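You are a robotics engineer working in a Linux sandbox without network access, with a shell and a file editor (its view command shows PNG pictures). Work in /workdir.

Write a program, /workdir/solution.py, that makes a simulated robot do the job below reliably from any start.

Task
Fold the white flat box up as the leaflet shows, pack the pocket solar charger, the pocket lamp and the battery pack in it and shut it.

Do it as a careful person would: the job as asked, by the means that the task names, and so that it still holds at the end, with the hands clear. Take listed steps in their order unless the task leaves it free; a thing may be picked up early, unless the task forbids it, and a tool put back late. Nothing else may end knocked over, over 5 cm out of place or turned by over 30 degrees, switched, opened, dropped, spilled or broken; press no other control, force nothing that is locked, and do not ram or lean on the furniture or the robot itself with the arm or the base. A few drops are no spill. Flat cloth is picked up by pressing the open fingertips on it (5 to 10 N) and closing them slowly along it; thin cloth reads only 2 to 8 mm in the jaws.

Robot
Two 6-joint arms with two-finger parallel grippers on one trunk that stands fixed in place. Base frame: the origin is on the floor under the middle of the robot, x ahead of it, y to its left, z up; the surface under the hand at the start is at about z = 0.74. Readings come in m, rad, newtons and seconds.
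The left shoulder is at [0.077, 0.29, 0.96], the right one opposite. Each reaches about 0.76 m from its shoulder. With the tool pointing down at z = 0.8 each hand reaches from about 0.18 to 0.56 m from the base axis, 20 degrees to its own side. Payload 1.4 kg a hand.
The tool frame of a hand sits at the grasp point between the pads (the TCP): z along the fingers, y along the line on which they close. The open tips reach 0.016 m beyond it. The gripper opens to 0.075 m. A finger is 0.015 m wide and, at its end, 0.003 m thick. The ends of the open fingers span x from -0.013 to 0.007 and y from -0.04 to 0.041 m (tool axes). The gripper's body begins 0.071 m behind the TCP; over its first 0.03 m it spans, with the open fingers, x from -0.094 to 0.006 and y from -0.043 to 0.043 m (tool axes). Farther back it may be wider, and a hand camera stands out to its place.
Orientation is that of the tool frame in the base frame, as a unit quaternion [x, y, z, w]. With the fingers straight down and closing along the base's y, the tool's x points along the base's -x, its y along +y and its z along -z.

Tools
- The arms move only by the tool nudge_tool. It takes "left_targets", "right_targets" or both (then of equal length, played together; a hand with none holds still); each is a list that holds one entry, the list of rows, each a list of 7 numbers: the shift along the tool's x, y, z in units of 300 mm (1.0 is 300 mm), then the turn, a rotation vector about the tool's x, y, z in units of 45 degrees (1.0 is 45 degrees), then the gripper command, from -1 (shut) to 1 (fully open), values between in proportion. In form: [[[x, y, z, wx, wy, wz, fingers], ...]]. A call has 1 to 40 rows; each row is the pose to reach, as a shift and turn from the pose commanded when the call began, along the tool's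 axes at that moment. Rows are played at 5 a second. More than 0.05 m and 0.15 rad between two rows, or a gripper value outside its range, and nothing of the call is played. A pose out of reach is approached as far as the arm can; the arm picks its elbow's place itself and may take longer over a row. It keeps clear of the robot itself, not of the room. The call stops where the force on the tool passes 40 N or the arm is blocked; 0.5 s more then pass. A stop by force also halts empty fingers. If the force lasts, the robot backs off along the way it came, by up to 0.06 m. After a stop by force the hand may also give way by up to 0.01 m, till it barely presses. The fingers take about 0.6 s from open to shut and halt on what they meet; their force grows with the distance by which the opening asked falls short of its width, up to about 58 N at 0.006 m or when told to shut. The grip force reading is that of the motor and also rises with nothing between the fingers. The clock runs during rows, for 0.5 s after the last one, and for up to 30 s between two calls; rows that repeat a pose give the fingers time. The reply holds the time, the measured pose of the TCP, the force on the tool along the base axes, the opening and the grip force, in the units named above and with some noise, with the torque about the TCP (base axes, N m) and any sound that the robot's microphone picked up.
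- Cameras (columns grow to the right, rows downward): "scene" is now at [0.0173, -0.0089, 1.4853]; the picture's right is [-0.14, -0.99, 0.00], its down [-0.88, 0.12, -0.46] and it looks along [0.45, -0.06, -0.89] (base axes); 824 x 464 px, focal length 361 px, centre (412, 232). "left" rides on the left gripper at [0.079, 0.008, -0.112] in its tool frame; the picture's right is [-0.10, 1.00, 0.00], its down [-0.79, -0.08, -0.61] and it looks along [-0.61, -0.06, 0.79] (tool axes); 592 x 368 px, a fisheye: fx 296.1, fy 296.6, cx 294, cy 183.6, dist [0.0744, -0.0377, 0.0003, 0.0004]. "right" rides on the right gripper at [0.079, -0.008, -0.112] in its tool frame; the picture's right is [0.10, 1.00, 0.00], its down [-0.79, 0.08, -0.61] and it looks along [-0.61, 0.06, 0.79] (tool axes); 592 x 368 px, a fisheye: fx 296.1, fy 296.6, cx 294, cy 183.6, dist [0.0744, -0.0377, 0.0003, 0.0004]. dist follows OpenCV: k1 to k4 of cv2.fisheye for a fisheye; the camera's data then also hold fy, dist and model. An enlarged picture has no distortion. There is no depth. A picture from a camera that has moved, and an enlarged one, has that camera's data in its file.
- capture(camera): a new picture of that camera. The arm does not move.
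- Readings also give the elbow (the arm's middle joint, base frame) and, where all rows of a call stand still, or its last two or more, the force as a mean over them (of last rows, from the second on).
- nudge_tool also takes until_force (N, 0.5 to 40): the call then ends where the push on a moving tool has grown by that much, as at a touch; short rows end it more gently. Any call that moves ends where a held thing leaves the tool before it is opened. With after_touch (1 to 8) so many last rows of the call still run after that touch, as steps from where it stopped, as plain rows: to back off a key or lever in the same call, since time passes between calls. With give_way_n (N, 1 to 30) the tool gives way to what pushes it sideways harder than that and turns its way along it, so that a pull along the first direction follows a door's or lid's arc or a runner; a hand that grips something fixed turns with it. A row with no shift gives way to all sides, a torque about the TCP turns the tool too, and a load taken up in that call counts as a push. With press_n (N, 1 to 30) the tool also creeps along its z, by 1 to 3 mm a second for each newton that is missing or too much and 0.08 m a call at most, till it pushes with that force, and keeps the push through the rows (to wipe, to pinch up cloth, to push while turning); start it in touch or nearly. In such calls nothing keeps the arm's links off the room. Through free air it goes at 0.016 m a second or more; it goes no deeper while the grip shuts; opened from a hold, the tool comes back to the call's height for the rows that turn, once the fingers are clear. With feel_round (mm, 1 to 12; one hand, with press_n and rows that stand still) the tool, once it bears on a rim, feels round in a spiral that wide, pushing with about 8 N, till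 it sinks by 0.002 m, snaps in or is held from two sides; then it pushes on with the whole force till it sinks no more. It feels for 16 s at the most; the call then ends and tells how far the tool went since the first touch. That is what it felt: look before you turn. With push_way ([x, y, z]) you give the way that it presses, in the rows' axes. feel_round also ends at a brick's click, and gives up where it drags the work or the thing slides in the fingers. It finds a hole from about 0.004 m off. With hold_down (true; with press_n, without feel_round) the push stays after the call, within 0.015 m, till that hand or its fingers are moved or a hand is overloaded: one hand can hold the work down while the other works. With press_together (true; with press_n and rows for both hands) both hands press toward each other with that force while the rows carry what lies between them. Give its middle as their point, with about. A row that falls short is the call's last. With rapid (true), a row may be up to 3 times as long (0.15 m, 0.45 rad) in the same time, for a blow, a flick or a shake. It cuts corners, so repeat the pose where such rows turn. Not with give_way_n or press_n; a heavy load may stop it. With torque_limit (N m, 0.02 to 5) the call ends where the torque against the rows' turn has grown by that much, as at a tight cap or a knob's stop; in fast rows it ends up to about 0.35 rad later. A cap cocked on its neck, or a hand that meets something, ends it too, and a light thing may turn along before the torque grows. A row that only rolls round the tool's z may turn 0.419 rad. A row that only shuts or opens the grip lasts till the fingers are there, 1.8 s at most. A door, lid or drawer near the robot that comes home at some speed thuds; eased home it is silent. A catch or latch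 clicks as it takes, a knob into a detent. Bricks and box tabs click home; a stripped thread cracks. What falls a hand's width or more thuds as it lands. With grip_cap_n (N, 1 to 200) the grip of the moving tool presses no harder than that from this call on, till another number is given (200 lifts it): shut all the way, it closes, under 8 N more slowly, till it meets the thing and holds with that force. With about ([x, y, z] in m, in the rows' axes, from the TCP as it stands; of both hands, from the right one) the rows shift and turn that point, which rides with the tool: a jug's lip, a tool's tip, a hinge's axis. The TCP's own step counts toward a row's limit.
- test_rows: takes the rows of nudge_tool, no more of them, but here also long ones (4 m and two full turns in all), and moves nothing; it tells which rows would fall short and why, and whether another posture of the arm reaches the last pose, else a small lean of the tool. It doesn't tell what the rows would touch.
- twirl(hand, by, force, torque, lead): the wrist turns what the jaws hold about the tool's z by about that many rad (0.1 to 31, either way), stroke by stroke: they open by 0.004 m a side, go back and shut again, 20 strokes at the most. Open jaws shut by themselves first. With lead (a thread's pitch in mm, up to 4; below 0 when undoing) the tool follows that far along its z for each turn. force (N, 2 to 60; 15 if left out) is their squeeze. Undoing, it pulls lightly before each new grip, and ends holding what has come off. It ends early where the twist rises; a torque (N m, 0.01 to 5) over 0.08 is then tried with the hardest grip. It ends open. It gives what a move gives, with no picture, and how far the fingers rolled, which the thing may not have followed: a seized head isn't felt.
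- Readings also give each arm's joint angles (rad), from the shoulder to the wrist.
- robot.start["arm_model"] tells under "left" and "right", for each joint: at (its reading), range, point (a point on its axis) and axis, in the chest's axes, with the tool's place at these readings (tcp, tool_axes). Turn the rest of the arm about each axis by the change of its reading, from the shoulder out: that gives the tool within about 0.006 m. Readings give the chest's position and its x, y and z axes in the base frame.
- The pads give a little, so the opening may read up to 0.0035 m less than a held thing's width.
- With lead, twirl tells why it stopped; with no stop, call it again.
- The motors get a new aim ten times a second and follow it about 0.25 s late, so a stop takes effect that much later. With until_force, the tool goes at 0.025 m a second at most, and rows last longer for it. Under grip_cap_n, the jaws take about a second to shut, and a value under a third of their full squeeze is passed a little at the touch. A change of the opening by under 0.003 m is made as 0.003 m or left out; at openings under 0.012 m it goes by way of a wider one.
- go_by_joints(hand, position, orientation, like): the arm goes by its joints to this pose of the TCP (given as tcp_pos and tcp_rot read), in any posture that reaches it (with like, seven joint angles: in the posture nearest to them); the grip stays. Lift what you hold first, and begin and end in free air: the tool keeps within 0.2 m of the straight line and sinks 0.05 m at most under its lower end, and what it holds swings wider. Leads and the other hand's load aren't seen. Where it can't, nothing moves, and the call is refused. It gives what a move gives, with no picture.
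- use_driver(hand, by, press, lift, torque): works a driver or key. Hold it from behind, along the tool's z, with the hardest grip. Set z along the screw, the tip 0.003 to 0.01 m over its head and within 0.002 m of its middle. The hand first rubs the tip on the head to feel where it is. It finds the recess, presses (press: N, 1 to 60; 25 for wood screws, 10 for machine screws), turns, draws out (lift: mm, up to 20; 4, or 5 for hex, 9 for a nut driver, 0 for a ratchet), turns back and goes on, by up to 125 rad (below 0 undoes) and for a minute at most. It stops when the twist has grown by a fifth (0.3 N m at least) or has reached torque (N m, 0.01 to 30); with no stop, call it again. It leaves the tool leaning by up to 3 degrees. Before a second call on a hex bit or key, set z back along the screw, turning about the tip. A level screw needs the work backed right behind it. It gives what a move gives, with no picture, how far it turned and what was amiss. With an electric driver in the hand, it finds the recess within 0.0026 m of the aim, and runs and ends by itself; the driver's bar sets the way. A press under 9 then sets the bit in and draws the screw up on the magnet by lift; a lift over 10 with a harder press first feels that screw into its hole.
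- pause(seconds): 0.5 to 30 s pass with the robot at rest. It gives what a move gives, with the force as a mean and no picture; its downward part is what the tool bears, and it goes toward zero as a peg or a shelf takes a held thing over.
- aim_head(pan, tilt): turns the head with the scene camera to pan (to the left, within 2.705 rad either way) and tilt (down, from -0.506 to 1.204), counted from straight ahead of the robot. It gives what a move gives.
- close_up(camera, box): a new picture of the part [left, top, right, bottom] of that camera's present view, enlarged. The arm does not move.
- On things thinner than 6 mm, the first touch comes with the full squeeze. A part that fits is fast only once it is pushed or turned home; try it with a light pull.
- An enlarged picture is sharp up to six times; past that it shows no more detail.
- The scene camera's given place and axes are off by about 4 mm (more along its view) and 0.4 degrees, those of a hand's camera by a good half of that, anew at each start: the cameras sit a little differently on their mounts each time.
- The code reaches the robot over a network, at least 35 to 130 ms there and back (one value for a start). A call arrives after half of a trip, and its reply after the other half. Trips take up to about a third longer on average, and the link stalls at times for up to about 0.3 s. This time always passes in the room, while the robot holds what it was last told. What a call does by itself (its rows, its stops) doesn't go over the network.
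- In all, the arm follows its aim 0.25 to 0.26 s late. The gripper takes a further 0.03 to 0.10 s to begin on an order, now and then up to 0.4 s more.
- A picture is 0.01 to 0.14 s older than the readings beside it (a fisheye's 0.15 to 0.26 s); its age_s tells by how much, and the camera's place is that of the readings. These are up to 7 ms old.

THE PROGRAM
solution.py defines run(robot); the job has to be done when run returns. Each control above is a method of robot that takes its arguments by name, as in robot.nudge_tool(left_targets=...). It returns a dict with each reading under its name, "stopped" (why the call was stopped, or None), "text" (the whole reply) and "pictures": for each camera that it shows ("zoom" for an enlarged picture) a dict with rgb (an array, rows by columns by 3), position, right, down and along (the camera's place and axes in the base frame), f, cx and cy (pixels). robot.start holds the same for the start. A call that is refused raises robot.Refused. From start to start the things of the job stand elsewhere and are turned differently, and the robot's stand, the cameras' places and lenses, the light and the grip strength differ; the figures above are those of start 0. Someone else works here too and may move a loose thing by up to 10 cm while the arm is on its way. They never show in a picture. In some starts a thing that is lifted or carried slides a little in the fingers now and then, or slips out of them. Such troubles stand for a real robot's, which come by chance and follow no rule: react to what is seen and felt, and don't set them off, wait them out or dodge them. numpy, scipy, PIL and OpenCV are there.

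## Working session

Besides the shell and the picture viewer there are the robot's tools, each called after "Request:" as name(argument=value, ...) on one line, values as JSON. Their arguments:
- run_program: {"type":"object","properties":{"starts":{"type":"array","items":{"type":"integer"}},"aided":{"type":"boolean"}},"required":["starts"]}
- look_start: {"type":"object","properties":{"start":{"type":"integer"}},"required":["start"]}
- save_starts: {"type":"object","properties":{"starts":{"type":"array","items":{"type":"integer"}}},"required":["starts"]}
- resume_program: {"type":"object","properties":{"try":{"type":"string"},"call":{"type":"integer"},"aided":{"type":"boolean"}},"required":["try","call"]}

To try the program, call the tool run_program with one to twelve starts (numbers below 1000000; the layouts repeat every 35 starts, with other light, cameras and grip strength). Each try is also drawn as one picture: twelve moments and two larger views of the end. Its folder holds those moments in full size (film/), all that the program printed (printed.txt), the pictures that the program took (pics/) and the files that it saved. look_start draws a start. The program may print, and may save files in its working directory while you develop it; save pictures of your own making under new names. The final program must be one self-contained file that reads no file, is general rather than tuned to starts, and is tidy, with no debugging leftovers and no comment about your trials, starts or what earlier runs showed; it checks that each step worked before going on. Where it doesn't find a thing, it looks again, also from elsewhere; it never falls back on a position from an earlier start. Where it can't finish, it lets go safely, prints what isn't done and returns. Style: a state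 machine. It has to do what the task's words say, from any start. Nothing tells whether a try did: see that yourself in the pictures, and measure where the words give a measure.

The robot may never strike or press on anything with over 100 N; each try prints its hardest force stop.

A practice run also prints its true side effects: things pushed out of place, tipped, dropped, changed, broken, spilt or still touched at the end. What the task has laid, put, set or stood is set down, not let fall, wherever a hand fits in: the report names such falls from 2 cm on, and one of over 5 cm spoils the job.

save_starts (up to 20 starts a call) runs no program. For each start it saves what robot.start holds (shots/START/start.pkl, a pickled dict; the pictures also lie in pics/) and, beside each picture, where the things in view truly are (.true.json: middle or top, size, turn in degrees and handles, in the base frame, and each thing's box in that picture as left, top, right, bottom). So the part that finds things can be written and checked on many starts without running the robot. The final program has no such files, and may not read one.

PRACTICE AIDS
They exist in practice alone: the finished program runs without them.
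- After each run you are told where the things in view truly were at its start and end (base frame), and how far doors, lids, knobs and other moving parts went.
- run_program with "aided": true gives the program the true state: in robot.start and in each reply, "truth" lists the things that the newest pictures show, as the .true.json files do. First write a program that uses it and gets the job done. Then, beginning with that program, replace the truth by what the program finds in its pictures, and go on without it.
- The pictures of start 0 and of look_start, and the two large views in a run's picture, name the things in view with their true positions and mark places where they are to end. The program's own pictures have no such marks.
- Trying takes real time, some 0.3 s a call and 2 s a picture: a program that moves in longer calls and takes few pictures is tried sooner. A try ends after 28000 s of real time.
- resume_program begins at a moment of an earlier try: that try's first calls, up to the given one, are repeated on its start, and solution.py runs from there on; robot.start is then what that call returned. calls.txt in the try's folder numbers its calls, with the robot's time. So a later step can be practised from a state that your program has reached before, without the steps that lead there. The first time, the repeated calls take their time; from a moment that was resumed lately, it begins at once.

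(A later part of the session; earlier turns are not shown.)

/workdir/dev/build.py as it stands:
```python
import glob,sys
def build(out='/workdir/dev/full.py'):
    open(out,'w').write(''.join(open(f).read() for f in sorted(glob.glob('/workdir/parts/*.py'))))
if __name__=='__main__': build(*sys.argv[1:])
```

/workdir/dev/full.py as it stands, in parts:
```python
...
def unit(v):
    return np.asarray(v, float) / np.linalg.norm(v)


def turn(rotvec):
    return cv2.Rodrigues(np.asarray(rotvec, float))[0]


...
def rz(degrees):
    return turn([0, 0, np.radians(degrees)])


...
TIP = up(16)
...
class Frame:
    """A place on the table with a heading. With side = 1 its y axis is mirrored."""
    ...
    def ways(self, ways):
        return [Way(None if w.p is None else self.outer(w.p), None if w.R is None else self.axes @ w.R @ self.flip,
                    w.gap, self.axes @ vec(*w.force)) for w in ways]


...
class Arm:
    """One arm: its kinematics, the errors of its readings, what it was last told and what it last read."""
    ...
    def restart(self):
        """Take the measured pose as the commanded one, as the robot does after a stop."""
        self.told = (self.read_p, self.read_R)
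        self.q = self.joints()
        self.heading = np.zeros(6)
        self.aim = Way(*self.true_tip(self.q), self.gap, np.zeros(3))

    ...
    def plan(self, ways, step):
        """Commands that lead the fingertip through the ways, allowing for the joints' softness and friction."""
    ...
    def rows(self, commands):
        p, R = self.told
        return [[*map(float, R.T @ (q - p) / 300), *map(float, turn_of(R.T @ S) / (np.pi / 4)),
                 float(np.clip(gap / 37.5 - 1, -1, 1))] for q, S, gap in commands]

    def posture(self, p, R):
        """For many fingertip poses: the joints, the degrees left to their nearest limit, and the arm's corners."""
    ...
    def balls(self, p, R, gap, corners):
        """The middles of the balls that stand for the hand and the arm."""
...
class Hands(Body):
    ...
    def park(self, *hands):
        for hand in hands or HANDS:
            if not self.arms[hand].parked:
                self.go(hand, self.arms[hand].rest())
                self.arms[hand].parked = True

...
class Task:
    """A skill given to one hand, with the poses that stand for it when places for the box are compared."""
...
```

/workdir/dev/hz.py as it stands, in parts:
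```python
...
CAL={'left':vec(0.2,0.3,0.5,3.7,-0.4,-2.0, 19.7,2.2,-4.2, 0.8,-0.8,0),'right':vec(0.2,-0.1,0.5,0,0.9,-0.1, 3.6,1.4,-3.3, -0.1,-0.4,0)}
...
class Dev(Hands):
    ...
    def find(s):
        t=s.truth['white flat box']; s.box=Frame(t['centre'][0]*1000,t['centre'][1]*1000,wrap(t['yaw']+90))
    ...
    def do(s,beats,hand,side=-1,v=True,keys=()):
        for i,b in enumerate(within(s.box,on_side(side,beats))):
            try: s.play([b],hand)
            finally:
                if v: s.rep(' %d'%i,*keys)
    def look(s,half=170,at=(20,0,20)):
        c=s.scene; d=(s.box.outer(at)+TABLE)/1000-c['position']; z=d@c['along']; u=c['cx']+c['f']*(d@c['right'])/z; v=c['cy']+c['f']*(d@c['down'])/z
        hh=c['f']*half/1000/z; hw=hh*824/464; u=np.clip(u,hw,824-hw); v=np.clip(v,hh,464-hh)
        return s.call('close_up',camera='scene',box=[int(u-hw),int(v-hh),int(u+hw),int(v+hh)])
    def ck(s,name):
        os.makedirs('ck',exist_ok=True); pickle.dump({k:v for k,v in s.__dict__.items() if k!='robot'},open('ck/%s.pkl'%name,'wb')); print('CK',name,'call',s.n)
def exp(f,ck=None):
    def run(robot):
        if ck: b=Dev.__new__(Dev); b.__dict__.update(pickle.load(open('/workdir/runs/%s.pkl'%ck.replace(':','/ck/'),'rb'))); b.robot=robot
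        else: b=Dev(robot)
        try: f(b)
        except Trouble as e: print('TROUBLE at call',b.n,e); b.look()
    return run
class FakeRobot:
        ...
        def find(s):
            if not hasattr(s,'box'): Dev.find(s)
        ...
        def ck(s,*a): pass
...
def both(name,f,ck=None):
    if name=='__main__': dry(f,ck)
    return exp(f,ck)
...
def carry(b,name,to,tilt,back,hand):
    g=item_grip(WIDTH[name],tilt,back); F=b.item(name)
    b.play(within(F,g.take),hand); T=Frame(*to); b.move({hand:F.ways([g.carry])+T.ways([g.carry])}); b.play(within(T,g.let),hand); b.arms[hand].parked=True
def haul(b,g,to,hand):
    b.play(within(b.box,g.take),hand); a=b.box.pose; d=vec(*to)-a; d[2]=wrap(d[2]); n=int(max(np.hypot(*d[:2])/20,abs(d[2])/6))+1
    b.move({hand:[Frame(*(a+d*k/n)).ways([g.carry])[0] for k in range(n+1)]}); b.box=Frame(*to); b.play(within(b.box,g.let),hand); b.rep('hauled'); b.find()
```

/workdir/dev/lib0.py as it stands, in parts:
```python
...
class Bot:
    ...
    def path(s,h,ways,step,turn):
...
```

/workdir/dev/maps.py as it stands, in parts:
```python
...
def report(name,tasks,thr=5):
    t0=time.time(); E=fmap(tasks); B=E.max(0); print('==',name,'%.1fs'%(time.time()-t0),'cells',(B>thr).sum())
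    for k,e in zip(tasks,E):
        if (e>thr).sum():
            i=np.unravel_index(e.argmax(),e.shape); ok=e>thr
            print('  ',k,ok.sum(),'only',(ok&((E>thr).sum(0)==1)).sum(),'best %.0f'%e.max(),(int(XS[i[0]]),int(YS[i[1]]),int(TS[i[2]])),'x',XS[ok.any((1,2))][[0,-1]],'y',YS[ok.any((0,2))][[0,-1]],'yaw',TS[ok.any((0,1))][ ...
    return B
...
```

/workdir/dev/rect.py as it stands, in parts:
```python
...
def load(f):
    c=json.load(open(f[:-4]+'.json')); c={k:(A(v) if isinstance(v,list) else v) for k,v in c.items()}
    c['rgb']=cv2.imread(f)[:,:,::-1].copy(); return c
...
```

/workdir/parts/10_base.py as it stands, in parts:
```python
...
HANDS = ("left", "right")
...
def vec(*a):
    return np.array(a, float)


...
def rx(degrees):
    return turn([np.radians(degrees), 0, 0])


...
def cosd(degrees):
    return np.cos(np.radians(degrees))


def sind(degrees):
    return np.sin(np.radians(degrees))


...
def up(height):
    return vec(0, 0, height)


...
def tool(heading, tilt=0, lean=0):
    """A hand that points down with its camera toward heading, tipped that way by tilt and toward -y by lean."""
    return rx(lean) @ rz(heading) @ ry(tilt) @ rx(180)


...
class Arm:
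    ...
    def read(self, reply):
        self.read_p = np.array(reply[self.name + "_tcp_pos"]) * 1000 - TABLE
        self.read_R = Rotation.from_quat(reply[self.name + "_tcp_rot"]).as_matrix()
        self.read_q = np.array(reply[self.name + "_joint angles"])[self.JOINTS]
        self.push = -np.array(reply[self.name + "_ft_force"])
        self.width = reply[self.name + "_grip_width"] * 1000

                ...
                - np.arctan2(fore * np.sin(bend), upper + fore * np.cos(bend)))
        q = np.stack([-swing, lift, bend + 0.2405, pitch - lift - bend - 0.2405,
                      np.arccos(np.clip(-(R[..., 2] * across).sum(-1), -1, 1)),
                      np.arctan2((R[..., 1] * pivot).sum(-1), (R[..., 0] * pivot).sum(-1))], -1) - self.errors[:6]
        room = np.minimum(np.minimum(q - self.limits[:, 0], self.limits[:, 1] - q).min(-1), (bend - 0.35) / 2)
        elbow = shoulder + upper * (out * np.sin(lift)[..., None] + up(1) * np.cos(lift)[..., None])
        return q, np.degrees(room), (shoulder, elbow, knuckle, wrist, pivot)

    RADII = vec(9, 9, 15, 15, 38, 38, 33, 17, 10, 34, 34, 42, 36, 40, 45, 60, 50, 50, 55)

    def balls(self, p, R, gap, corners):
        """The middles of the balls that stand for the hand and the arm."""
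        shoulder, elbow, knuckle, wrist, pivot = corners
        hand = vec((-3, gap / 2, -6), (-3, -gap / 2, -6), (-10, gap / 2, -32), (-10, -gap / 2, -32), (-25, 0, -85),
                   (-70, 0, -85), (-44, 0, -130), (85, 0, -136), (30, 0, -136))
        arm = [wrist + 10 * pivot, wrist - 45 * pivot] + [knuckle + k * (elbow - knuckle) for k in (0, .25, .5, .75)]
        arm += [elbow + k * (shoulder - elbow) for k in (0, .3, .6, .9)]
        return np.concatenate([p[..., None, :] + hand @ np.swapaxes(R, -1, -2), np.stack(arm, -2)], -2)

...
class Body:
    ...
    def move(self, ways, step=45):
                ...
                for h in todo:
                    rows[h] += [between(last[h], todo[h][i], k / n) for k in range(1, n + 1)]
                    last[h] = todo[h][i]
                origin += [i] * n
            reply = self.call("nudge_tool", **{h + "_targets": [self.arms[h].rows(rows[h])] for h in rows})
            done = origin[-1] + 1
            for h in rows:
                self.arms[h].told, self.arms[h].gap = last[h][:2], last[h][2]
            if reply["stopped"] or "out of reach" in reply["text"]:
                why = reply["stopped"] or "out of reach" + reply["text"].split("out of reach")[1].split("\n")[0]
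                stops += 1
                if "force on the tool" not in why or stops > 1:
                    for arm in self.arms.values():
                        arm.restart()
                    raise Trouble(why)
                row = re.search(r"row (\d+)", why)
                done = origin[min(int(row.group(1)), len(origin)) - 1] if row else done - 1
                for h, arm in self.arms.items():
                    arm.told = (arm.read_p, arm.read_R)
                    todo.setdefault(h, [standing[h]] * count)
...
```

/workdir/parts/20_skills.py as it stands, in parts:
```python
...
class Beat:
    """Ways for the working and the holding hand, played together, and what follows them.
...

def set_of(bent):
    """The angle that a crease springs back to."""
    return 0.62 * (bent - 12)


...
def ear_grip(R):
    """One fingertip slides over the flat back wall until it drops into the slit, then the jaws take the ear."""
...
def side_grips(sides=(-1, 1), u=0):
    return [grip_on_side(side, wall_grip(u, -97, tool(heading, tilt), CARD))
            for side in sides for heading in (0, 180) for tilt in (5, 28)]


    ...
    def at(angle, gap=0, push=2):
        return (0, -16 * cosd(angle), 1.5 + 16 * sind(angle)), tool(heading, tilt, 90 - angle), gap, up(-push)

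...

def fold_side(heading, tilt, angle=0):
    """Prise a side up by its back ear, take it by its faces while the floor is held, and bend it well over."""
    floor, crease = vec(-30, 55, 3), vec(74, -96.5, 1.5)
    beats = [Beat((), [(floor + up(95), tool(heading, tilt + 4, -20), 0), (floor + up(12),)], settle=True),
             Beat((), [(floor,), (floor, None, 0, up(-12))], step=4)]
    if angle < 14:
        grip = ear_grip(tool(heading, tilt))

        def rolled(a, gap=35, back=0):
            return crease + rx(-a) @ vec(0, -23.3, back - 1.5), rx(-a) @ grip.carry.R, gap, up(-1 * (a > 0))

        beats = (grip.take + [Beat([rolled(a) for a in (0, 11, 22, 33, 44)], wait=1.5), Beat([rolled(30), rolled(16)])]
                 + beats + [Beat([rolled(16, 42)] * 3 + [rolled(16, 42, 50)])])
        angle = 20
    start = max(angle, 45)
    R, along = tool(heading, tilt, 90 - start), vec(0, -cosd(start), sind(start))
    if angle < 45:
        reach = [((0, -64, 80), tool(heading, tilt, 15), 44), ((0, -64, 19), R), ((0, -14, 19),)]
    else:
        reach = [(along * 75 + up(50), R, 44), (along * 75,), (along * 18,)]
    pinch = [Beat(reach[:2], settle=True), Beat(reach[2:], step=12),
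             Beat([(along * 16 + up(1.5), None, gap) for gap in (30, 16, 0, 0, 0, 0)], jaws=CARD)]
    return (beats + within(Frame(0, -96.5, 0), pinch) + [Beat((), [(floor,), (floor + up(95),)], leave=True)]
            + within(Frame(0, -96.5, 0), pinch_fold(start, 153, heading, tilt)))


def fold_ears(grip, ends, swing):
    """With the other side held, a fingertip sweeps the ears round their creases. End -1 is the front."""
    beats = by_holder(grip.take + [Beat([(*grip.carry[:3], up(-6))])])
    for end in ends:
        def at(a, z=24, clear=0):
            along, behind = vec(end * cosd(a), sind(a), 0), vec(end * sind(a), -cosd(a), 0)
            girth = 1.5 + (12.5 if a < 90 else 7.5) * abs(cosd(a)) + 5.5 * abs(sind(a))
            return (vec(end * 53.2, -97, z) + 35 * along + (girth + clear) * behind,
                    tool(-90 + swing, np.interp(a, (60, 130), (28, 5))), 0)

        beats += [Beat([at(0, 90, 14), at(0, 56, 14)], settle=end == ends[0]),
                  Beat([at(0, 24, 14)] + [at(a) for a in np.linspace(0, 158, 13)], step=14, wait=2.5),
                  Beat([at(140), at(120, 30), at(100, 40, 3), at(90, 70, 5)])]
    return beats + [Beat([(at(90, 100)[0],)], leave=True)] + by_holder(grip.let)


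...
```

View /workdir/pics/a.png

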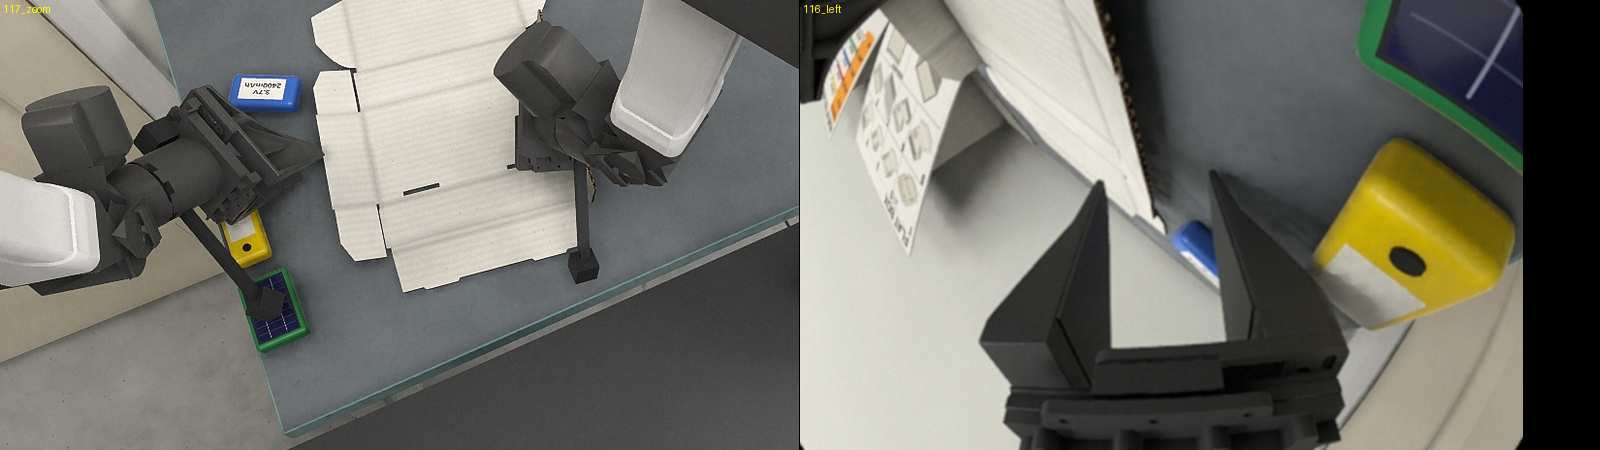

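```bash
cd /workdir; cat > solution.py <<'E'
def run(robot):
    print(robot.start['text'][750:2000])
E
cp runs/085_start63/solution.py /tmp/s85.py
```

```text
(no output)
```

Request:
resume_program(try="085_start63", call=87)

```text
start 63: the program ran to its end; ended at 178 s after 0 calls; force stops 1, the hardest at 40 N; side effects: none; picture: runs/088_start63/film.png
truly, at the start (base frame, m): white flat box middle [0.378, -0.088, 0.741], turned -90.0 degrees; pocket solar charger middle [0.356, 0.105, 0.748], turned 56.0 degrees; white flat box inside top [0.38, -0.088, 0.743], turned -90.0 degrees; pocket lamp middle [0.453, 0.107, 0.749], turned -126.0 degrees; battery pack middle [0.548, 0.113, 0.749], turned -26.0 degrees; white flat box front wall middle [0.299, -0.088, 0.741], turned to -0.0 degrees (shut 90.0, open 0.0); white flat box wall top middle [0.273, -0.088, 0.741], turned to -0.0 degrees (shut 90.0, open 0.0); white flat box inner wall middle [0.248, -0.088, 0.741], turned to -0.0 degrees (shut 90.0, open 0.0); white flat box right front ear middle [0.297, -0.207, 0.741], turned to -0.0 degrees (shut 90.0, open 0.0); white flat box right side middle [0.378, -0.207, 0.741], turned to 0.0 degrees (shut 90.0, open 0.0); white flat box left front ear middle [0.297, 0.031, 0.741], turned to -0.0 degrees (shut 90.0, open 0.0); white flat box back wall middle [0.458, -0.088, 0.741], turned to -0.0 degrees (shut 90.0, open 0.0); white flat box left side middle [0.378, 0.031, 0.741], turned to 0.0 degrees (shut 90.0, open 0.0); white flat box right back ear middle [0.457, -0.207, 0.741], turned to 0.0 degrees (shut 90.0, open 0.0); white flat box left back ear middle [0.457, 0.031, 0.741], turned to 0.0 degrees (shut 90.0, open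 0.0); white flat box lid middle [0.532, -0.088, 0.741], turned to -0.0 degrees (shut 90.0, open 0.0)
truly, at the end (base frame, m): white flat box middle [0.423, -0.056, 0.741], turned -99.0 degrees; pocket solar charger middle [0.319, 0.172, 0.748], turned 90.0 degrees; white flat box inside top [0.424, -0.057, 0.743], turned -99.0 degrees; pocket lamp middle [0.408, 0.175, 0.749], turned -90.0 degrees; battery pack middle [0.548, 0.113, 0.749], turned -26.0 degrees; white flat box left side middle [0.441, 0.06, 0.749], turned to 18.5 degrees (shut 90.0, open 0.0); white flat box right side middle [0.407, -0.155, 0.764], turned to 82.4 degrees (shut 90.0, open 0.0); white flat box right front ear middle [0.326, -0.147, 0.763], turned to -9.8 degrees (shut 90.0, open 0.0); white flat box front wall middle [0.344, -0.044, 0.742], turned to 0.3 degrees (shut 90.0, open 0.0); white flat box left front ear middle [0.36, 0.073, 0.749], turned to 0.5 degrees (shut 90.0, open 0.0); white flat box wall top middle [0.319, -0.04, 0.742], turned to -0.0 degrees (shut 90.0, open 0.0); white flat box left back ear middle [0.518, 0.048, 0.749], turned to 0.9 degrees (shut 90.0, open 0.0); white flat box inner wall middle [0.294, -0.036, 0.742], turned to -0.0 degrees (shut 90.0, open 0.0); white flat box right back ear middle [0.484, -0.171, 0.763], turned to -10.0 degrees (shut 90.0, open 0.0); white flat box back wall middle [0.501, -0.068, 0.742], turned to 0.0 degrees (shut 90.0, open 0.0); white flat box left lid wing middle [0.593, 0.027, 0.742], turned to 1.4 degrees (shut 90.0, open 0.0)
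truly, parts that move: white flat box front wall turns from 90 (shut) to 0 (open) degrees: -0 at the start, -0 to 0.3 on the way, 0.3 at the end; white flat box wall top turns from 90 (shut) to 0 (open) degrees: -0 at the start, -0 to -0 on the way, -0 at the end; white flat box inner wall turns from 90 (shut) to 0 (open) degrees: -0 at the start, -0 to -0 on the way, -0 at the end; white flat box right front ear turns from 90 (shut) to 0 (open) degrees: -0 at the start, -9.8 to -0 on the way, -9.8 at the end; white flat box right side turns from 90 (shut) to 0 (open) degrees: 0 at the start, 0 to 82.4 on the way, 82.4 at the end; white flat box left front ear turns from 90 (shut) to 0 (open) degrees: -0 at the start, -0 to 0.5 on the way, 0.5 at the end; white flat box back wall turns from 90 (shut) to 0 (open) degrees: -0 at the start, -0 to -0 on the way, 0 at the end; white flat box left side turns from 90 (shut) to 0 (open) degrees: 0 at the start, 0 to 18.5 on the way, 18.5 at the end
1.0, -0.0001, 0.0], [0.0001, 1.0, 0.0], [0.0, 0.0, 1.0]]
head pan, tilt: [-0.429, 1.201]
stops so far: 1, the hardest at 40 N
stopped in row 3 (left hand): the force on the tool passed its limit at 40 N (the readings are from after the stop); the commanded pose is now the measured one
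```

```bash
cd /workdir; cat runs/026_start63/printed.txt | cut -c1-170 | head -40; sed -n 80,86p dev/sk.py | cut -c1-330; sed -n 25,34p dev/sk.py | cut -c1-330;  tail -3 runs/081_start63/printed.txt; cat runs/026_start63/solution.py
```

```text
grip 47.199999999999996
grip 33.2
lift (1 -129 26) F (0 12 -4) rs 37 
off (-1 -156 9) F (1 -1 -1) rs 13 
over (-2 -71 18) F (0 6 -12) rs 143 rfe -17 
off (-1 -131 89) F (-1 -0 0) rs 85 rfe -11 
lift (0 129 27) F (2 -12 -4) ls 37 
off (-0 155 9) F (1 -0 -1) ls 14 
over (-4 72 17) F (-0 -5 -10) ls 142 lfe -15 
off (-2 131 89) F (-1 0 0) ls 84 lfe -8 
385.0 -46.0 -1.0
CK sides call 46
142 (-22 74 28) F (1 -2 -0) ls 85 lfe 134 
off (-54 63 91) F (-0 0 -0) ls 84 lfe 78 
140 (28 72 28) F (0 -0 -0) ls 86 lbe 132 
off (53 62 88) F (1 -0 0) ls 81 lbe 77 
142 (-25 -74 28) F (-0 -1 0) rs 83 rfe 134 
off (-55 -62 89) F (0 0 1) rs 83 rfe 78 
135 (31 -70 28) F (0 0 1) rs 86 rbe 129 
off (52 -63 89) F (-0 0 -1) rs 82 rbe 75 
fw 0 wt 0 iw -0 rfe 78 rs 82 lfe 78 bw 0 ls 81 rbe 75 lbe 77 lid -0 rw 0 lw 0
CK ears call 75
def squeeze(b,s,top=151,hold=4):
    h=HAND[s]; k=h[0]+'be'; go=lambda w,**kw:b.go(h,w,s,**kw)
    def at(a,z=26,clear=0):
        n=vec(sind(a),-cosd(a),0); inner=vec(53.2,-96.5,z)+36*vec(cosd(a),sind(a),0)+n*(2+clear); outer=vec(22+clear,-99-clear*2,z); d=inner-outer
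        return ((inner+outer)/2,rz(np.degrees(np.arctan2(-d[0],d[1])))@DOWN,np.linalg.norm(d))
    go([at(62,90,5),(),at(62,26,5)]); go([at(a) for a in (75,90,105,120,135,150,top)]+[(),()]); b.rep(h,'sq w%.0f'%b.arms[h].width,k,h[0]+'s'); b.wait(hold)
    go([at(a,26,3) for a in (135,110,90,75)]+[(),at(75,90,3)]); b.rep(h,'off',k,h[0]+'s')
def ear(b,s,e,top=142,r=38,z=27,tilt=18):
    h=HAND[s]; k=h[0]+'s'; ke=h[0]+('fe' if e<0 else 'be'); go=lambda w,**kw:b.go(h,w,s,**kw)
    def at(a,w,z=z,yaw=None):
        f=lambda a:vec(e*cosd(a),sind(a),0); d=f(a if yaw is None else yaw)
        return (vec(e*53.2,-99,z)+r*f(a),tool(d*sind(tilt)-vec(0,0,cosd(tilt)),-d),w)
    y0=38 if e<0 else 0
    if e<0: go([at(0,50,90,90)])
    go([at(0,55,90,y0),at(0,55,z,y0)]); go([at(5,35,z,y0),at(15,22,z,max(y0,15)),at(38,6)]+[at(x,6) for x in np.linspace(50,top,8)]); b.rep(h,top,k,ke)
    b.wait(5)
    go([at(top,9)]+[at(x,9) for x in np.linspace(top,95,4)]+[at(90,26),at(90,26),at(90,26,90)],step=25); b.rep(h,'off',k,ke)
off (2 -86 120) F (-0 -1 0) bw 90 lid 92 fl 88 
fw 89 wt 88 iw 91 rfe 90 rs 91 lfe 90 bw 90 ls 90 rbe 90 lbe 97 lid 92 rw 88 lw 88 fl 88
CK shut call 334
import sys; sys.path.insert(0,'/workdir/dev')
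from sk import *
def f(b):
    b.move(left=[Way(vec(330,230,870),DOWN)],right=[Way(vec(330,-260,870),DOWN)]); b.look()
    shift(b,'left','pocket solar charger',(300,165,0),48); park(b,'left'); b.look()
    shift(b,'left','pocket lamp',(400,172,0),34); park(b,'left'); b.look()
    for s in (-1,1):
        o=HAND[-s]; press(b,o,(0,10,3),rx(-25)@DOWN,(0,-4,-20),s); side(b,s); leave(b,o)
        if s<0: park(b,o); b.go('right',[((0,-60,90),rx(25)@DOWN)])
    park(b,'right')
    R=ry(0)@rx(-4)@DOWN
    b.go('left',[((0,99,90),R,40),((0,99,25),),(None,None,0),(),(),()])
    b.go('left',[((10,150,25),)],step=15); b.go('left',[(None,None,40),(),(),((10,150,90),)]); park(b,'left'); b.look(); b.find(); print(b.box.x,b.box.y,b.box.yaw); b.ck('sides')
    for s in (1,-1):
        o=HAND[-s]; press(b,o,(-15,60,3),rx(-15)@DOWN,(0,0,-12),s); ear(b,s,-1); ear(b,s,1,top=140 if s>0 else 135); leave(b,o); park(b,HAND[s]); park(b,o)
    b.look(); print(b.ang()); b.ck('ears')
run=exp(f)
```

```bash
cd /workdir; python3 - <<'E'
s=open('parts/20_skills.py').read()
a=s.index('def fold_side('); b=s.index('def fold_ears(')
s=s[:a]+'''def fold_side(heading, tilt, prise):
    """Prise a side up by its back ear and then, with the floor held down, push it far enough over to stand."""
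    floor, crease, R = vec(-30, 55, 3), vec(0, -96.5, 1.5), tool(heading, tilt, 35)
    grip, low = ear_grip(tool(heading, tilt)), 5 + drop(R, 0)

    def rolled(a, gap=35, back=0):
        return crease + rx(-a) @ vec(74, -23.3, back - 1.5), rx(-a) @ grip.carry.R, gap, up(-1 * (a > 0))

    def pushed(a, push):
        n = vec(0, sind(a), cosd(a))
        return crease + 33 * vec(0, -cosd(a), sind(a)) - 4.5 * n, R, 0, push * n

    beats = [Beat((), [(floor + up(95), tool(heading, tilt + 4, -20), 0), (floor + up(12),)], settle=True),
             Beat((), [(floor,), (floor, None, 0, (0, -2, -15))], step=4)]
    if prise:
        beats = (grip.take + [Beat([rolled(a) for a in (0, 13, 26, 39, 52)], wait=1.5), Beat([rolled(36), rolled(22)])]
                 + beats + [Beat([rolled(22, 42)] * 3 + [rolled(22, 42, 55)])])
    return beats + [
        Beat([((0, -160, 85), tool(heading, tilt, 15), 0), ((0, -160, low), R)], settle=True),
        Beat([((0, -131, low),)] + [pushed(a, 3) for a in range(30, 140, 15)] + [pushed(148, p) for p in (7, 11, 11)],
             step=12, wait=4),
        Beat([pushed(a, 0) for a in (148, 120, 90)] + [((0, -125, 40),), ((0, -125, 95), tool(heading, tilt, 15))],
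             [(floor,), (floor,), (floor + up(95),)], step=25)]


'''+s[b:]
s=s.replace('''def set_of(bent):''','''def drop(R, gap):
    """How far the lowest corner of the fingers lies under their middle."""
    return -min(R[2] @ (x, y, 0) for x in (-13, 7) for y in (-gap / 2 - 3, gap / 2 + 3))


def set_of(bent):''')
s=s.replace("Beat([at(0, 90, 14), at(0, 56, 14)]","Beat([at(0, 90, 18), at(0, 56, 18)]").replace("Beat([at(0, 24, 14)]","Beat([at(0, 24, 18)]")
open('parts/20_skills.py','w').write(s)
s=open('parts/10_base.py').read()
s=s.replace('''            if reply["stopped"] or "out of reach" in reply["text"]:
                why = reply["stopped"] or "out of reach" + reply["text"].split("out of reach")[1].split("\\n")[0]
''','''            short = max(map(float, re.findall(r"short by (\\d+\\.\\d+) m", reply["text"])), default=0)
            if reply["stopped"] or short > 0.012:
                why = reply["stopped"] or "a pose was out of reach"
''')
s=s.replace('''    RADII = vec(9, 9, 15, 15, 38, 38, 33, 17, 10, 34, 34, 42, 36, 40, 45, 60, 50, 50, 55)
''','''    RADII = vec(9, 9, 15, 15, 3, 3, 3, 3, 38, 38, 33, 17, 10, 34, 34, 42, 36, 40, 45, 60, 50, 50, 55)
    FINGERS, BELOW_ELBOW = 4, 17
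''').replace('''(-10, -gap / 2, -32), (-25, 0, -85),
                   (-70, 0, -85), (-44, 0, -130), (85, 0, -136), (30, 0, -136))''','''(-10, -gap / 2, -32),
                   *itertools.product((3, -91), (-40, 40), (-90,)),
                   (-25, 0, -85), (-70, 0, -85), (-44, 0, -130), (85, 0, -136), (30, 0, -136))''')
open('parts/10_base.py','w').write(s)
for f in ('dev/hz.py','dev/maps.py'):
    s=open(f).read().replace(':13',':17'); open(f,'w').write(s)
E
python3 dev/build.py; cd dev; cat > m2.py <<'E'
from maps import *
B={}
B['side']=report('side',{(h,hd,t):Task(fold_side(hd,t,True),h) for h in HANDS for hd in (0,180) for t in (8,22,36)})
E
python3 m2.py; cd ..
cat > solution.py <<'E'
import sys; sys.path.insert(0,'/workdir/dev')
from hz import *
def f(b):
    b.find()
    b.do(fold_side(180,22,True),'right',keys=('rs','rbe')); b.park(); b.look(); b.find()
    haul(b,side_grips((-1,))[3],(440,-70,-10),'right'); b.park()
    b.do(fold_side(180,36,True),'left',1,keys=('ls','lbe')); b.park(); b.look(); b.find(); b.ck('sides')
run=both(__name__,f,'084_start63:flat')
E
python3 solution.py
```

```text
  ! call 41 left margin 46 x -2 [353.2 -40.2  26.4] [ 49.8  28.5 125.2 -13.8  98.4  58. ]
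  ! call 45 left margin 43 x 8 [356.8 -38.4 119.1] [ 49.2  14.7 118.7   6.   98.1  57.4]
  ! call 63 right margin 27 x 11 [ 322.2 -149.5  -48.2] [-30.1  30.7 147.9 -24.   80.1 -41.7]
dry end 69 seconds 117.4Traceback (most recent call last):
  File "/workdir/dev/m2.py", line 3, in <module>
    B['side']=report('side',{(h,hd,t):Task(fold_side(hd,t,True),h) for h in HANDS for hd in (0,180) for t in (8,22,36)})
                                      ~~~~^^^^^^^^^^^^^^^^^^^^^^^^
  File "/workdir/dev/full.py", line 713, in __init__
    index[role] = self.keep(role, last[role])
                  ~~~~~~~~~^^^^^^^^^^^^^^^^^^
  File "/workdir/dev/full.py", line 721, in keep
    if np.linalg.norm(known.p - way.p) < 14 and np.trace(known.R.T @ way.R) > 1 + 2 * cosd(7):
                      ~~~~~~~~^~~~~~~
TypeError: unsupported operand type(s) for -: 'tuple' and 'tuple'
```

Request:
resume_program(try="084_start63", call=31, aided=true)

```text
start 63: the program ran to its end; ended at 90 s after 16 calls; force stops 0; side effects: pk box is still touched; pk box right back ear is still touched; picture: runs/089_start63/film.png
truly, at the start (base frame, m): white flat box middle [0.378, -0.088, 0.741], turned -90.0 degrees; pocket solar charger middle [0.356, 0.105, 0.748], turned 56.0 degrees; white flat box inside top [0.38, -0.088, 0.743], turned -90.0 degrees; pocket lamp middle [0.453, 0.107, 0.749], turned -126.0 degrees; battery pack middle [0.548, 0.113, 0.749], turned -26.0 degrees; white flat box front wall middle [0.299, -0.088, 0.741], turned to -0.0 degrees (shut 90.0, open 0.0); white flat box wall top middle [0.273, -0.088, 0.741], turned to -0.0 degrees (shut 90.0, open 0.0); white flat box inner wall middle [0.248, -0.088, 0.741], turned to -0.0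 degrees (shut 90.0, open 0.0); white flat box right front ear middle [0.297, -0.207, 0.741], turned to -0.0 degrees (shut 90.0, open 0.0); white flat box right side middle [0.378, -0.207, 0.741], turned to 0.0 degrees (shut 90.0, open 0.0); white flat box left front ear middle [0.297, 0.031, 0.741], turned to -0.0 degrees (shut 90.0, open 0.0); white flat box back wall middle [0.458, -0.088, 0.741], turned to -0.0 degrees (shut 90.0, open 0.0); white flat box left side middle [0.378, 0.031, 0.741], turned to 0.0 degrees (shut 90.0, open 0.0); white flat box right back ear middle [0.457, -0.207, 0.741], turned to 0.0 degrees (shut 90.0, open 0.0); white flat box left back ear middle [0.457, 0.031, 0.741], turned to 0.0 degrees (shut 90.0, open 0.0); white flat box lid middle [0.532, -0.088, 0.741], turned to -0.0 degrees (shut 90.0, open 0.0)
truly, at the end (base frame, m): white flat box middle [0.394, -0.08, 0.741], turned -90.0 degrees; pocket solar charger middle [0.319, 0.172, 0.748], turned 90.0 degrees; white flat box inside top [0.396, -0.08, 0.743], turned -90.0 degrees; pocket lamp middle [0.408, 0.175, 0.749], turned -90.0 degrees; battery pack middle [0.548, 0.113, 0.749], turned -26.0 degrees; white flat box right back ear middle [0.474, -0.196, 0.751], turned to 0.4 degrees (shut 90.0, open 0.0); white flat box right side middle [0.395, -0.197, 0.751], turned to 24.7 degrees (shut 90.0, open 0.0); white flat box left side middle [0.393, 0.039, 0.742], turned to 0.1 degrees (shut 90.0, open 0.0); white flat box left front ear middle [0.312, 0.039, 0.742], turned to 0.1 degrees (shut 90.0, open 0.0); white flat box front wall middle [0.315, -0.08, 0.742], turned to 0.0 degrees (shut 90.0, open 0.0); white flat box wall top middle [0.289, -0.081, 0.742], turned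 to 0.0 degrees (shut 90.0, open 0.0); white flat box right lid wing middle [0.551, -0.187, 0.742], turned to 0.1 degrees (shut 90.0, open 0.0); white flat box inner wall middle [0.264, -0.081, 0.742], turned to -0.0 degrees (shut 90.0, open 0.0); white flat box back wall middle [0.474, -0.079, 0.742], turned to 0.0 degrees (shut 90.0, open 0.0); white flat box left back ear middle [0.472, 0.04, 0.742], turned to 0.2 degrees (shut 90.0, open 0.0); white flat box lid middle [0.548, -0.078, 0.742], turned to -0.0 degrees (shut 90.0, open 0.0)
truly, parts that move: white flat box front wall turns from 90 (shut) to 0 (open) degrees: -0 at the start, -0 to -0 on the way, 0 at the end; white flat box wall top turns from 90 (shut) to 0 (open) degrees: -0 at the start, -0 to -0 on the way, 0 at the end; white flat box inner wall turns from 90 (shut) to 0 (open) degrees: -0 at the start, -0 to -0 on the way, -0 at the end; white flat box right front ear turns from 90 (shut) to 0 (open) degrees: -0 at the start, -0 to -0 on the way, -0 at the end; white flat box right side turns from 90 (shut) to 0 (open) degrees: 0 at the start, 0 to 53.8 on the way, 24.7 at the end; white flat box left front ear turns from 90 (shut) to 0 (open) degrees: -0 at the start, -0 to 0.1 on the way, 0.1 at the end; white flat box back wall turns from 90 (shut) to 0 (open) degrees: -0 at the start, -0 to -0 on the way, 0 at the end; white flat box left side turns from 90 (shut) to 0 (open) degrees: 0 at the start, 0 to 0.1 on the way, 0.1 at the end
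 0 t69 r(74 -120 14) F(1 -1 -0) w52.2 rs 1 rbe 0 
 1 t70 r(73 -120 3) F(-0 0 -3) w52.4 rs 1 rbe 0 
 2 t73 r(75 -128 2) F(-1 -2 -3) w52.4 rs 1 rbe 0 
 3 t75 r(73 -126 1) F(1 0 -2) w38.4 rs 2 rbe -0 box (-0 -5 2) -1 0
 4 t79 r(73 -114 19) F(1 1 -1) w38.4 rs 54 rbe 0 box (2 -4 2) -1 0
 5 t81 r(75 -122 11) F(-2 -1 -0) w38.4 rs 25 rbe 0 box (1 -4 1) -1 0
 6 t88 l(-29 56 15) F(-1 1 -0) w0.0 r(75 -122 10) F(-1 -0 0) w38.4 rs 25 rbe 0 box (1 -4 1) -1 0
 7 t90 l(-35 54 1) F(1 -1 -12) w0.0 r(75 -122 10) F(-0 1 0) w38.4 rs 25 rbe 0 box (1 -4 1) -1 0
TROUBLE at call 46 a pose was out of reach
```

```bash
cd /workdir; cat > solution.py <<'E'
import sys; sys.path.insert(0,'/workdir/dev')
from hz import *
def f(b):
    b.park(); rng=np.random.default_rng(0); out=[]
    for h in HANDS:
        a=b.arms[h]; sg=1 if h=='left' else -1; n=0
        while n<1100:
            p=vec(rng.uniform(200,520),sg*rng.uniform(-150,450),rng.uniform(-40,200)); R=rz(rng.uniform(-180,180))@tool(rng.uniform(-180,180),rng.uniform(0,60))
            R=turn(unit(vec(*rng.normal(size=2),0))*np.radians(rng.uniform(0,65)))@tool(rng.uniform(-180,180))
            e=a.errors.copy(); a.errors=a.errors*0; q,m,co=a.posture(p,R); B=a.balls(p,R,50,co); a.errors=e
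            if m<3: continue
            bb=B[:17]; r=Arm.RADII[:17]; d=np.hypot(np.maximum(bb[:,0]-150,0),np.maximum(bb[:,2]-170,0))-r
            if not (-40<d.min()<45 or rng.random()<0.12): continue
            n+=1
            try: t=b.robot.test_rows(**{h+'_targets':[a.rows([(p-R@TIP,R,50)])]})['text']
            except b.robot.Refused as x: t='REF'+str(x)
            out.append((h,p,R,q,B,t))
    pickle.dump(out,open('probe.pkl','wb')); print(sum('every row' in o[5] for o in out),len(out)); print([o[5][:300] for o in out if 'every' not in o[5]][:3])
run=exp(f)
E
```

```text
(no output)
```

Request:
run_program(starts=[63], aided=true)

```text
start 63: the program ran to its end; ended at 95 s after 2202 calls; force stops 0; side effects: none; picture: runs/090_start63/film.png
truly, at the start (base frame, m): white flat box middle [0.378, -0.088, 0.741], turned -90.0 degrees; pocket solar charger middle [0.356, 0.105, 0.748], turned 56.0 degrees; white flat box inside top [0.38, -0.088, 0.743], turned -90.0 degrees; pocket lamp middle [0.453, 0.107, 0.749], turned -126.0 degrees; battery pack middle [0.548, 0.113, 0.749], turned -26.0 degrees; white flat box front wall middle [0.299, -0.088, 0.741], turned to -0.0 degrees (shut 90.0, open 0.0); white flat box wall top middle [0.273, -0.088, 0.741], turned to -0.0 degrees (shut 90.0, open 0.0); white flat box inner wall middle [0.248, -0.088, 0.741], turned to -0.0 degrees (shut 90.0, open 0.0); white flat box right front ear middle [0.297, -0.207, 0.741], turned to -0.0 degrees (shut 90.0, open 0.0); white flat box right side middle [0.378, -0.207, 0.741], turned to 0.0 degrees (shut 90.0, open 0.0); white flat box left front ear middle [0.297, 0.031, 0.741], turned to -0.0 degrees (shut 90.0, open 0.0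); white flat box back wall middle [0.458, -0.088, 0.741], turned to -0.0 degrees (shut 90.0, open 0.0); white flat box left side middle [0.378, 0.031, 0.741], turned to 0.0 degrees (shut 90.0, open 0.0); white flat box right back ear middle [0.457, -0.207, 0.741], turned to 0.0 degrees (shut 90.0, open 0.0); white flat box left back ear middle [0.457, 0.031, 0.741], turned to 0.0 degrees (shut 90.0, open 0.0); white flat box lid middle [0.532, -0.088, 0.741], turned to -0.0 degrees (shut 90.0, open 0.0)
truly, at the end (base frame, m): white flat box middle [0.378, -0.088, 0.741], turned -90.0 degrees; pocket solar charger middle [0.356, 0.105, 0.748], turned 56.0 degrees; white flat box inside top [0.38, -0.088, 0.743], turned -90.0 degrees; pocket lamp middle [0.453, 0.107, 0.749], turned -126.0 degrees; battery pack middle [0.548, 0.113, 0.749], turned -26.0 degrees; white flat box right front ear middle [0.297, -0.207, 0.741], turned to -0.0 degrees (shut 90.0, open 0.0); white flat box right side middle [0.378, -0.207, 0.741], turned to 0.0 degrees (shut 90.0, open 0.0); red plug middle [0.277, -0.782, 0.746], turned 0.0 degrees; white flat box right back ear middle [0.457, -0.207, 0.741], turned to 0.0 degrees (shut 90.0, open 0.0); box leaflet middle [0.644, -0.478, 0.873], turned -90.0 degrees; white flat box inner wall middle [0.248, -0.088, 0.741], turned to -0.0 degrees (shut 90.0, open 0.0); white flat box wall top middle [0.273, -0.088, 0.741], turned to -0.0 degrees (shut 90.0, open 0.0); green plug middle [0.307, -0.847, 0.746], turned 0.0 degrees; white flat box front wall middle [0.299, -0.088, 0.741], turned to -0.0 degrees (shut 90.0, open 0.0); white flat box right lid wing middle [0.534, -0.196, 0.741], turned to 0.0 degrees (shut 90.0, open 0.0)
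truly, parts that move: white flat box front wall turns from 90 (shut) to 0 (open) degrees: -0 at the start, -0 to -0 on the way, -0 at the end; white flat box wall top turns from 90 (shut) to 0 (open) degrees: -0 at the start, -0 to -0 on the way, -0 at the end; white flat box inner wall turns from 90 (shut) to 0 (open) degrees: -0 at the start, -0 to -0 on the way, -0 at the end; white flat box right front ear turns from 90 (shut) to 0 (open) degrees: -0 at the start, -0 to -0 on the way, -0 at the end; white flat box right side turns from 90 (shut) to 0 (open) degrees: 0 at the start, 0 to 0 on the way, 0 at the end; white flat box left front ear turns from 90 (shut) to 0 (open) degrees: -0 at the start, -0 to -0 on the way, -0 at the end; white flat box back wall turns from 90 (shut) to 0 (open) degrees: -0 at the start, -0 to -0 on the way, -0 at the end; white flat box left side turns from 90 (shut) to 0 (open) degrees: 0 at the start, 0 to 0 on the way, 0 at the end
1423 2200
["left hand would fall short: row 1 (row 1: the arm would meet the robot's body; short by 0.417 m and 2.217 rad; no clear posture reaches the last pose from here; it does with the tool turned by [0.314, 0.419, -0.017] rad about the base axes)", "left hand would fall short: row 1 (row 1: the arm would meet the robot's body; short by 0.065 m and 1.134 rad; no clear posture reaches the last pose from here)", "left hand would fall short: row 1 (row 1: the arm would meet the robot's body; short by 0.059 m and 0.244 rad; no clear posture reaches the last pose from here; it does with the tool turned by [-0.157, 0.175, -0.105] rad about the base axes)"]
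```

```bash
cd /workdir/dev; cat > pr1.py <<'E'
from hz import *
import collections
out=pickle.load(open('../runs/090_start63/probe.pkl','rb'))
print(collections.Counter(re.sub(r'[-\d.]+','',o[5])[:210] for o in out).most_common(12))
ok=np.array(['every row' in o[5] or 'another posture' in o[5] or ('no clear posture' not in o[5] and 'no posture' not in o[5]) for o in out])
sure=np.array(['every row' in o[5] for o in out])
bad=np.array(['no clear posture' in o[5] for o in out])
B=np.array([o[4] for o in out]); Q=np.degrees([o[3] for o in out]); r=Arm.RADII
print(sure.sum(),bad.sum())
im=np.zeros((500,1800,3),np.uint8)+255
for k,(i) in enumerate((11,13,14,15,8,9)):
    for b,s,bd in zip(B,sure,bad):
        if s and b[i,0]<300: cv2.circle(im,(int(k*300+b[i,0]),int(420-b[i,2])),1,(0,150,0),-1)
    cv2.line(im,(k*300+150,0),(k*300+150,500),(200,200,200)); cv2.line(im,(k*300,250),(k*300+300,250),(200,200,200)); cv2.putText(im,str(i),(k*300+10,20),0,.6,(0,0,0))
best=[]
for x0 in range(110,200,5):
  for z0 in range(120,200,5):
    d=(np.hypot(np.maximum(B[:,:17,0]-x0,0),np.maximum(B[:,:17,2]-z0,0))-r[:17]).min(1)
    best.append(((sure&(d<0)).sum()+(bad&(d>0)).sum(),x0,z0,(sure&(d<0)).sum(),(bad&(d>0)).sum()))
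print(sorted(best)[:5]); _,x0,z0,_,_=min(best)
D=np.hypot(np.maximum(B[:,:17,0]-x0,0),np.maximum(B[:,:17,2]-z0,0))-r[:17]; d=D.min(1)
for j in np.where(bad&(d>8))[0][:40]: print(out[j][0][0],int(d[j]),D[j].argmin(),Q[j].round(),B[j,D[j].argmin()].round())
cv2.imwrite('../pics/a.png',im)
E
python3 pr1.py
```

```text
[('every row is in reach', 1423), ("right hand would fall short: row  (row : the arm would meet the robot's body; short by  m and  rad; no clear posture reaches the last pose from here; it does with the tool turned by [, , ] rad about the base ax", 186), ("left hand would fall short: row  (row : the arm would meet the robot's body; short by  m and  rad; no clear posture reaches the last pose from here; it does with the tool turned by [, , ] rad about the base axe", 184), ('left hand would fall short: row  (row : joint  at its end ( is at the shoulder); short by  m and  rad; another posture of the arm reaches the last pose)', 68), ('right hand would fall short: row  (row : joint  at its end ( is at the shoulder); short by  m and  rad; another posture of the arm reaches the last pose)', 60), ("right hand would fall short: row  (row : the arm would meet the robot's body; short by  m and  rad; no clear posture reaches the last pose from here)", 50), ("left hand would fall short: row  (row : the arm would meet the robot's body; short by  m and  rad; no clear posture reaches the last pose from here)", 49), ("left hand would fall short: row  (row : the arm would meet the robot's body; short by  m and  rad; another posture of the arm reaches the last pose)", 49), ("right hand would fall short: row  (row : the arm would meet the robot's body; short by  m and  rad; another posture of the arm reaches the last pose)", 46), ('right hand would fall short: row  (row : joint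  at its end ( is at the shoulder); short by  m and  rad; no clear posture reaches the last pose from here; it does with the tool turned by [, , ] rad about the bas', 32), ('left hand would fall short: row  (row : joint  at its end ( is at the shoulder); short by  m and  rad; no clear posture reaches the last pose from here; it does with the tool turned by [, , ] rad about the base', 25), ('left hand would fall short: row  (row : joint  at its end ( is at the shoulder); short by  m and  rad; no clear posture reaches the last pose from here)', 15)]
1423 552
[(np.int64(119), 165, 120, np.int64(40), np.int64(79)), (np.int64(119), 165, 125, np.int64(54), np.int64(65)), (np.int64(121), 170, 120, np.int64(61), np.int64(60)), (np.int64(126), 165, 130, np.int64(65), np.int64(61)), (np.int64(126), 170, 125, np.int64(75), np.int64(51))]
l 61 9 [ 69. -38. 152.  82. 125. -69.] [118. 247. 220.]
l 34 0 [-17. -26. 148.  52.  65. -19.] [208. 303. 129.]
l 11 1 [ 44.  32. 145. -30.  36. -54.] [185.  -3.  14.]
l 10 4 [ 13.  -7. 169.  -3.  56. -68.] [179. 244.  92.]
l 10 6 [ 62.  55.  77.  83.  92. -46.] [178. -51. 112.]
l 9 5 [-39.  34. 140.  48.  36. -28.] [178. 345.  85.]
l 26 11 [ 59. -19. 150.  70. 153.  84.] [ 83. 228. 164.]
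l 8 4 [ 30.   9. 150.  22.  88. -34.] [177. 222. 110.]
l 12 9 [  84.    4.  150.  -21.  117. -105.] [113. -19. 170.]
l 42 1 [ -3. -39. 153.  44. 105. -10.] [214. 337. 134.]
l 10 11 [ 48. -38. 163.  42. 151.  42.] [ 84. 272. 148.]
l 75 1 [ 67. -51. 155.  32. 125. -11.] [214. 156. 189.]
l 37 11 [ 28. -40. 161.  23.  96.  18.] [101. 238. 174.]
l 23 11 [ -8. -59. 169.  19.  47.   2.] [107. 272. 161.]
l 55 0 [-29. -24. 148.  55.  42. -28.] [223. 271. 149.]
l 9 11 [  2. -14. 163.  12.  98. -14.] [111. 336. 147.]
l 26 3 [ 20. -10. 152.  36. 111. -15.] [206. 289. 104.]
l 30 5 [  4. -39. 166.  22.  67.  21.] [179. 274. 150.]
l 50 11 [ -0. -30. 155.  31. 105.  26.] [131. 258. 187.]
l 14 9 [  57.   -6.  170.  -41.   69. -110.] [144.  64. 173.]
r 12 11 [ 60. -35. 160.  50. 137.  62.] [  51. -371.  149.]
r 49 3 [ 45. -24. 155.  47. 145.  24.] [ 219. -314.  155.]
r 60 4 [ 13. -23. 155.  30. 128.  -9.] [ 204. -302.  170.]
r 10 5 [-67.  47.  99.  23.  94.  21.] [179.  55.  60.]
r 14 8 [ 50.  -4. 148.  36. 116.  17.] [ 202. -410.  158.]
r 11 2 [-60.  -8. 143.  44.  60. -18.] [ 189. -170.  129.]
r 15 3 [ 11. -13. 153.  36.  85. -18.] [ 195. -351.  104.]
r 13 2 [-69.  48.  79.  49.  94.  25.] [193. 101.  70.]
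r 13 5 [-35.  -2. 154.  24.  71. -18.] [ 182. -191.  117.]
r 40 3 [ 33. -34. 155.  46. 129.  16.] [ 211. -314.  151.]
r 13 2 [-63.  26. 110.  54.  75. -22.] [194. -48. 102.]
r 12 7 [-84.  25. 129. -28.  48.  77.] [122. 115. 135.]
r 15 11 [-29. -53. 172.  35.  54. -96.] [ 152. -162.  152.]
r 45 1 [  19.  -49.  147.   68.   89. -107.] [ 187. -297.  170.]
r 24 0 [-31. -14. 145.  37.  96.  -4.] [ 199. -162.  111.]
r 57 0 [-22. -30. 143.  69.  74. 103.] [ 199. -345.  177.]
r 86 2 [-26. -42. 154.  39.  49.   4.] [ 240. -302.  188.]
r 45 0 [-69. -15. 146.  63.  39. -21.] [ 202. -247.  161.]
r 64 11 [ 58. -57. 160.  43. 141.   5.] [  88. -291.  201.]
r 9 4 [  3. -14. 160.  27.  80. -61.] [ 168. -301.  132.]
```

```bash
cd /workdir/dev; cat > m3.py <<'E'
from maps import *
a=ARMS['left']; c=CAL['left']; a.errors[:12]=np.r_[np.radians(c[:6]),c[6:9],np.radians(c[9:])]; a.restart()
F=Frame(393,-76,1)
w=F.ways([Way(vec(-30,55,3),tool(180,26,-20),0,(0,-2,-15))])[0]
a.q=a.posture(w.p,w.R)[0]; a.aim=w._replace(force=vec(0,0,0))
cm,_=a.plan([w],45); p,R,_=cm[-1]; a.errors*=0
q,m,co=a.posture(p+R@TIP,R); print(np.degrees(a.q),np.degrees(q),m,p)
print(np.c_[a.balls(p+R@TIP,R,0,co),a.RADII][:19])
E
python3 m3.py
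```

```text
[ 47.2  32.5 122.9 -11.5  97.5  53. ] [ 47.6  36.8 125.5  -1.9  96.   52.7] 45.82583675254053 [294.3  17.5 -21.4]
[[300.2  16.1 -29.9   9. ]
 [300.2  16.1 -29.9   9. ]
 [298.9  21.7  -3.6  15. ]
 [298.9  21.7  -3.6  15. ]
 [272.   -8.8  55.4   3. ]
 [266.1  69.2  38.8   3. ]
 [361.4   3.6  81.9   3. ]
 [355.4  81.7  65.3   3. ]
 [297.2  33.   50.3  38. ]
 [339.9  39.   63.   38. ]
 [301.6  43.5  97.8  33. ]
 [177.2  27.4  67.1  17. ]
 [229.5  34.7  82.6  10. ]
 [279.5  59.7 143.4  34. ]
 [314.4  21.5 161.9  34. ]
 [269.   71.1 216.5  42. ]
 [246.8  95.4 270.3  36. ]
 [224.5 119.8 324.   40. ]
 [202.3 144.1 377.8  45. ]]
```

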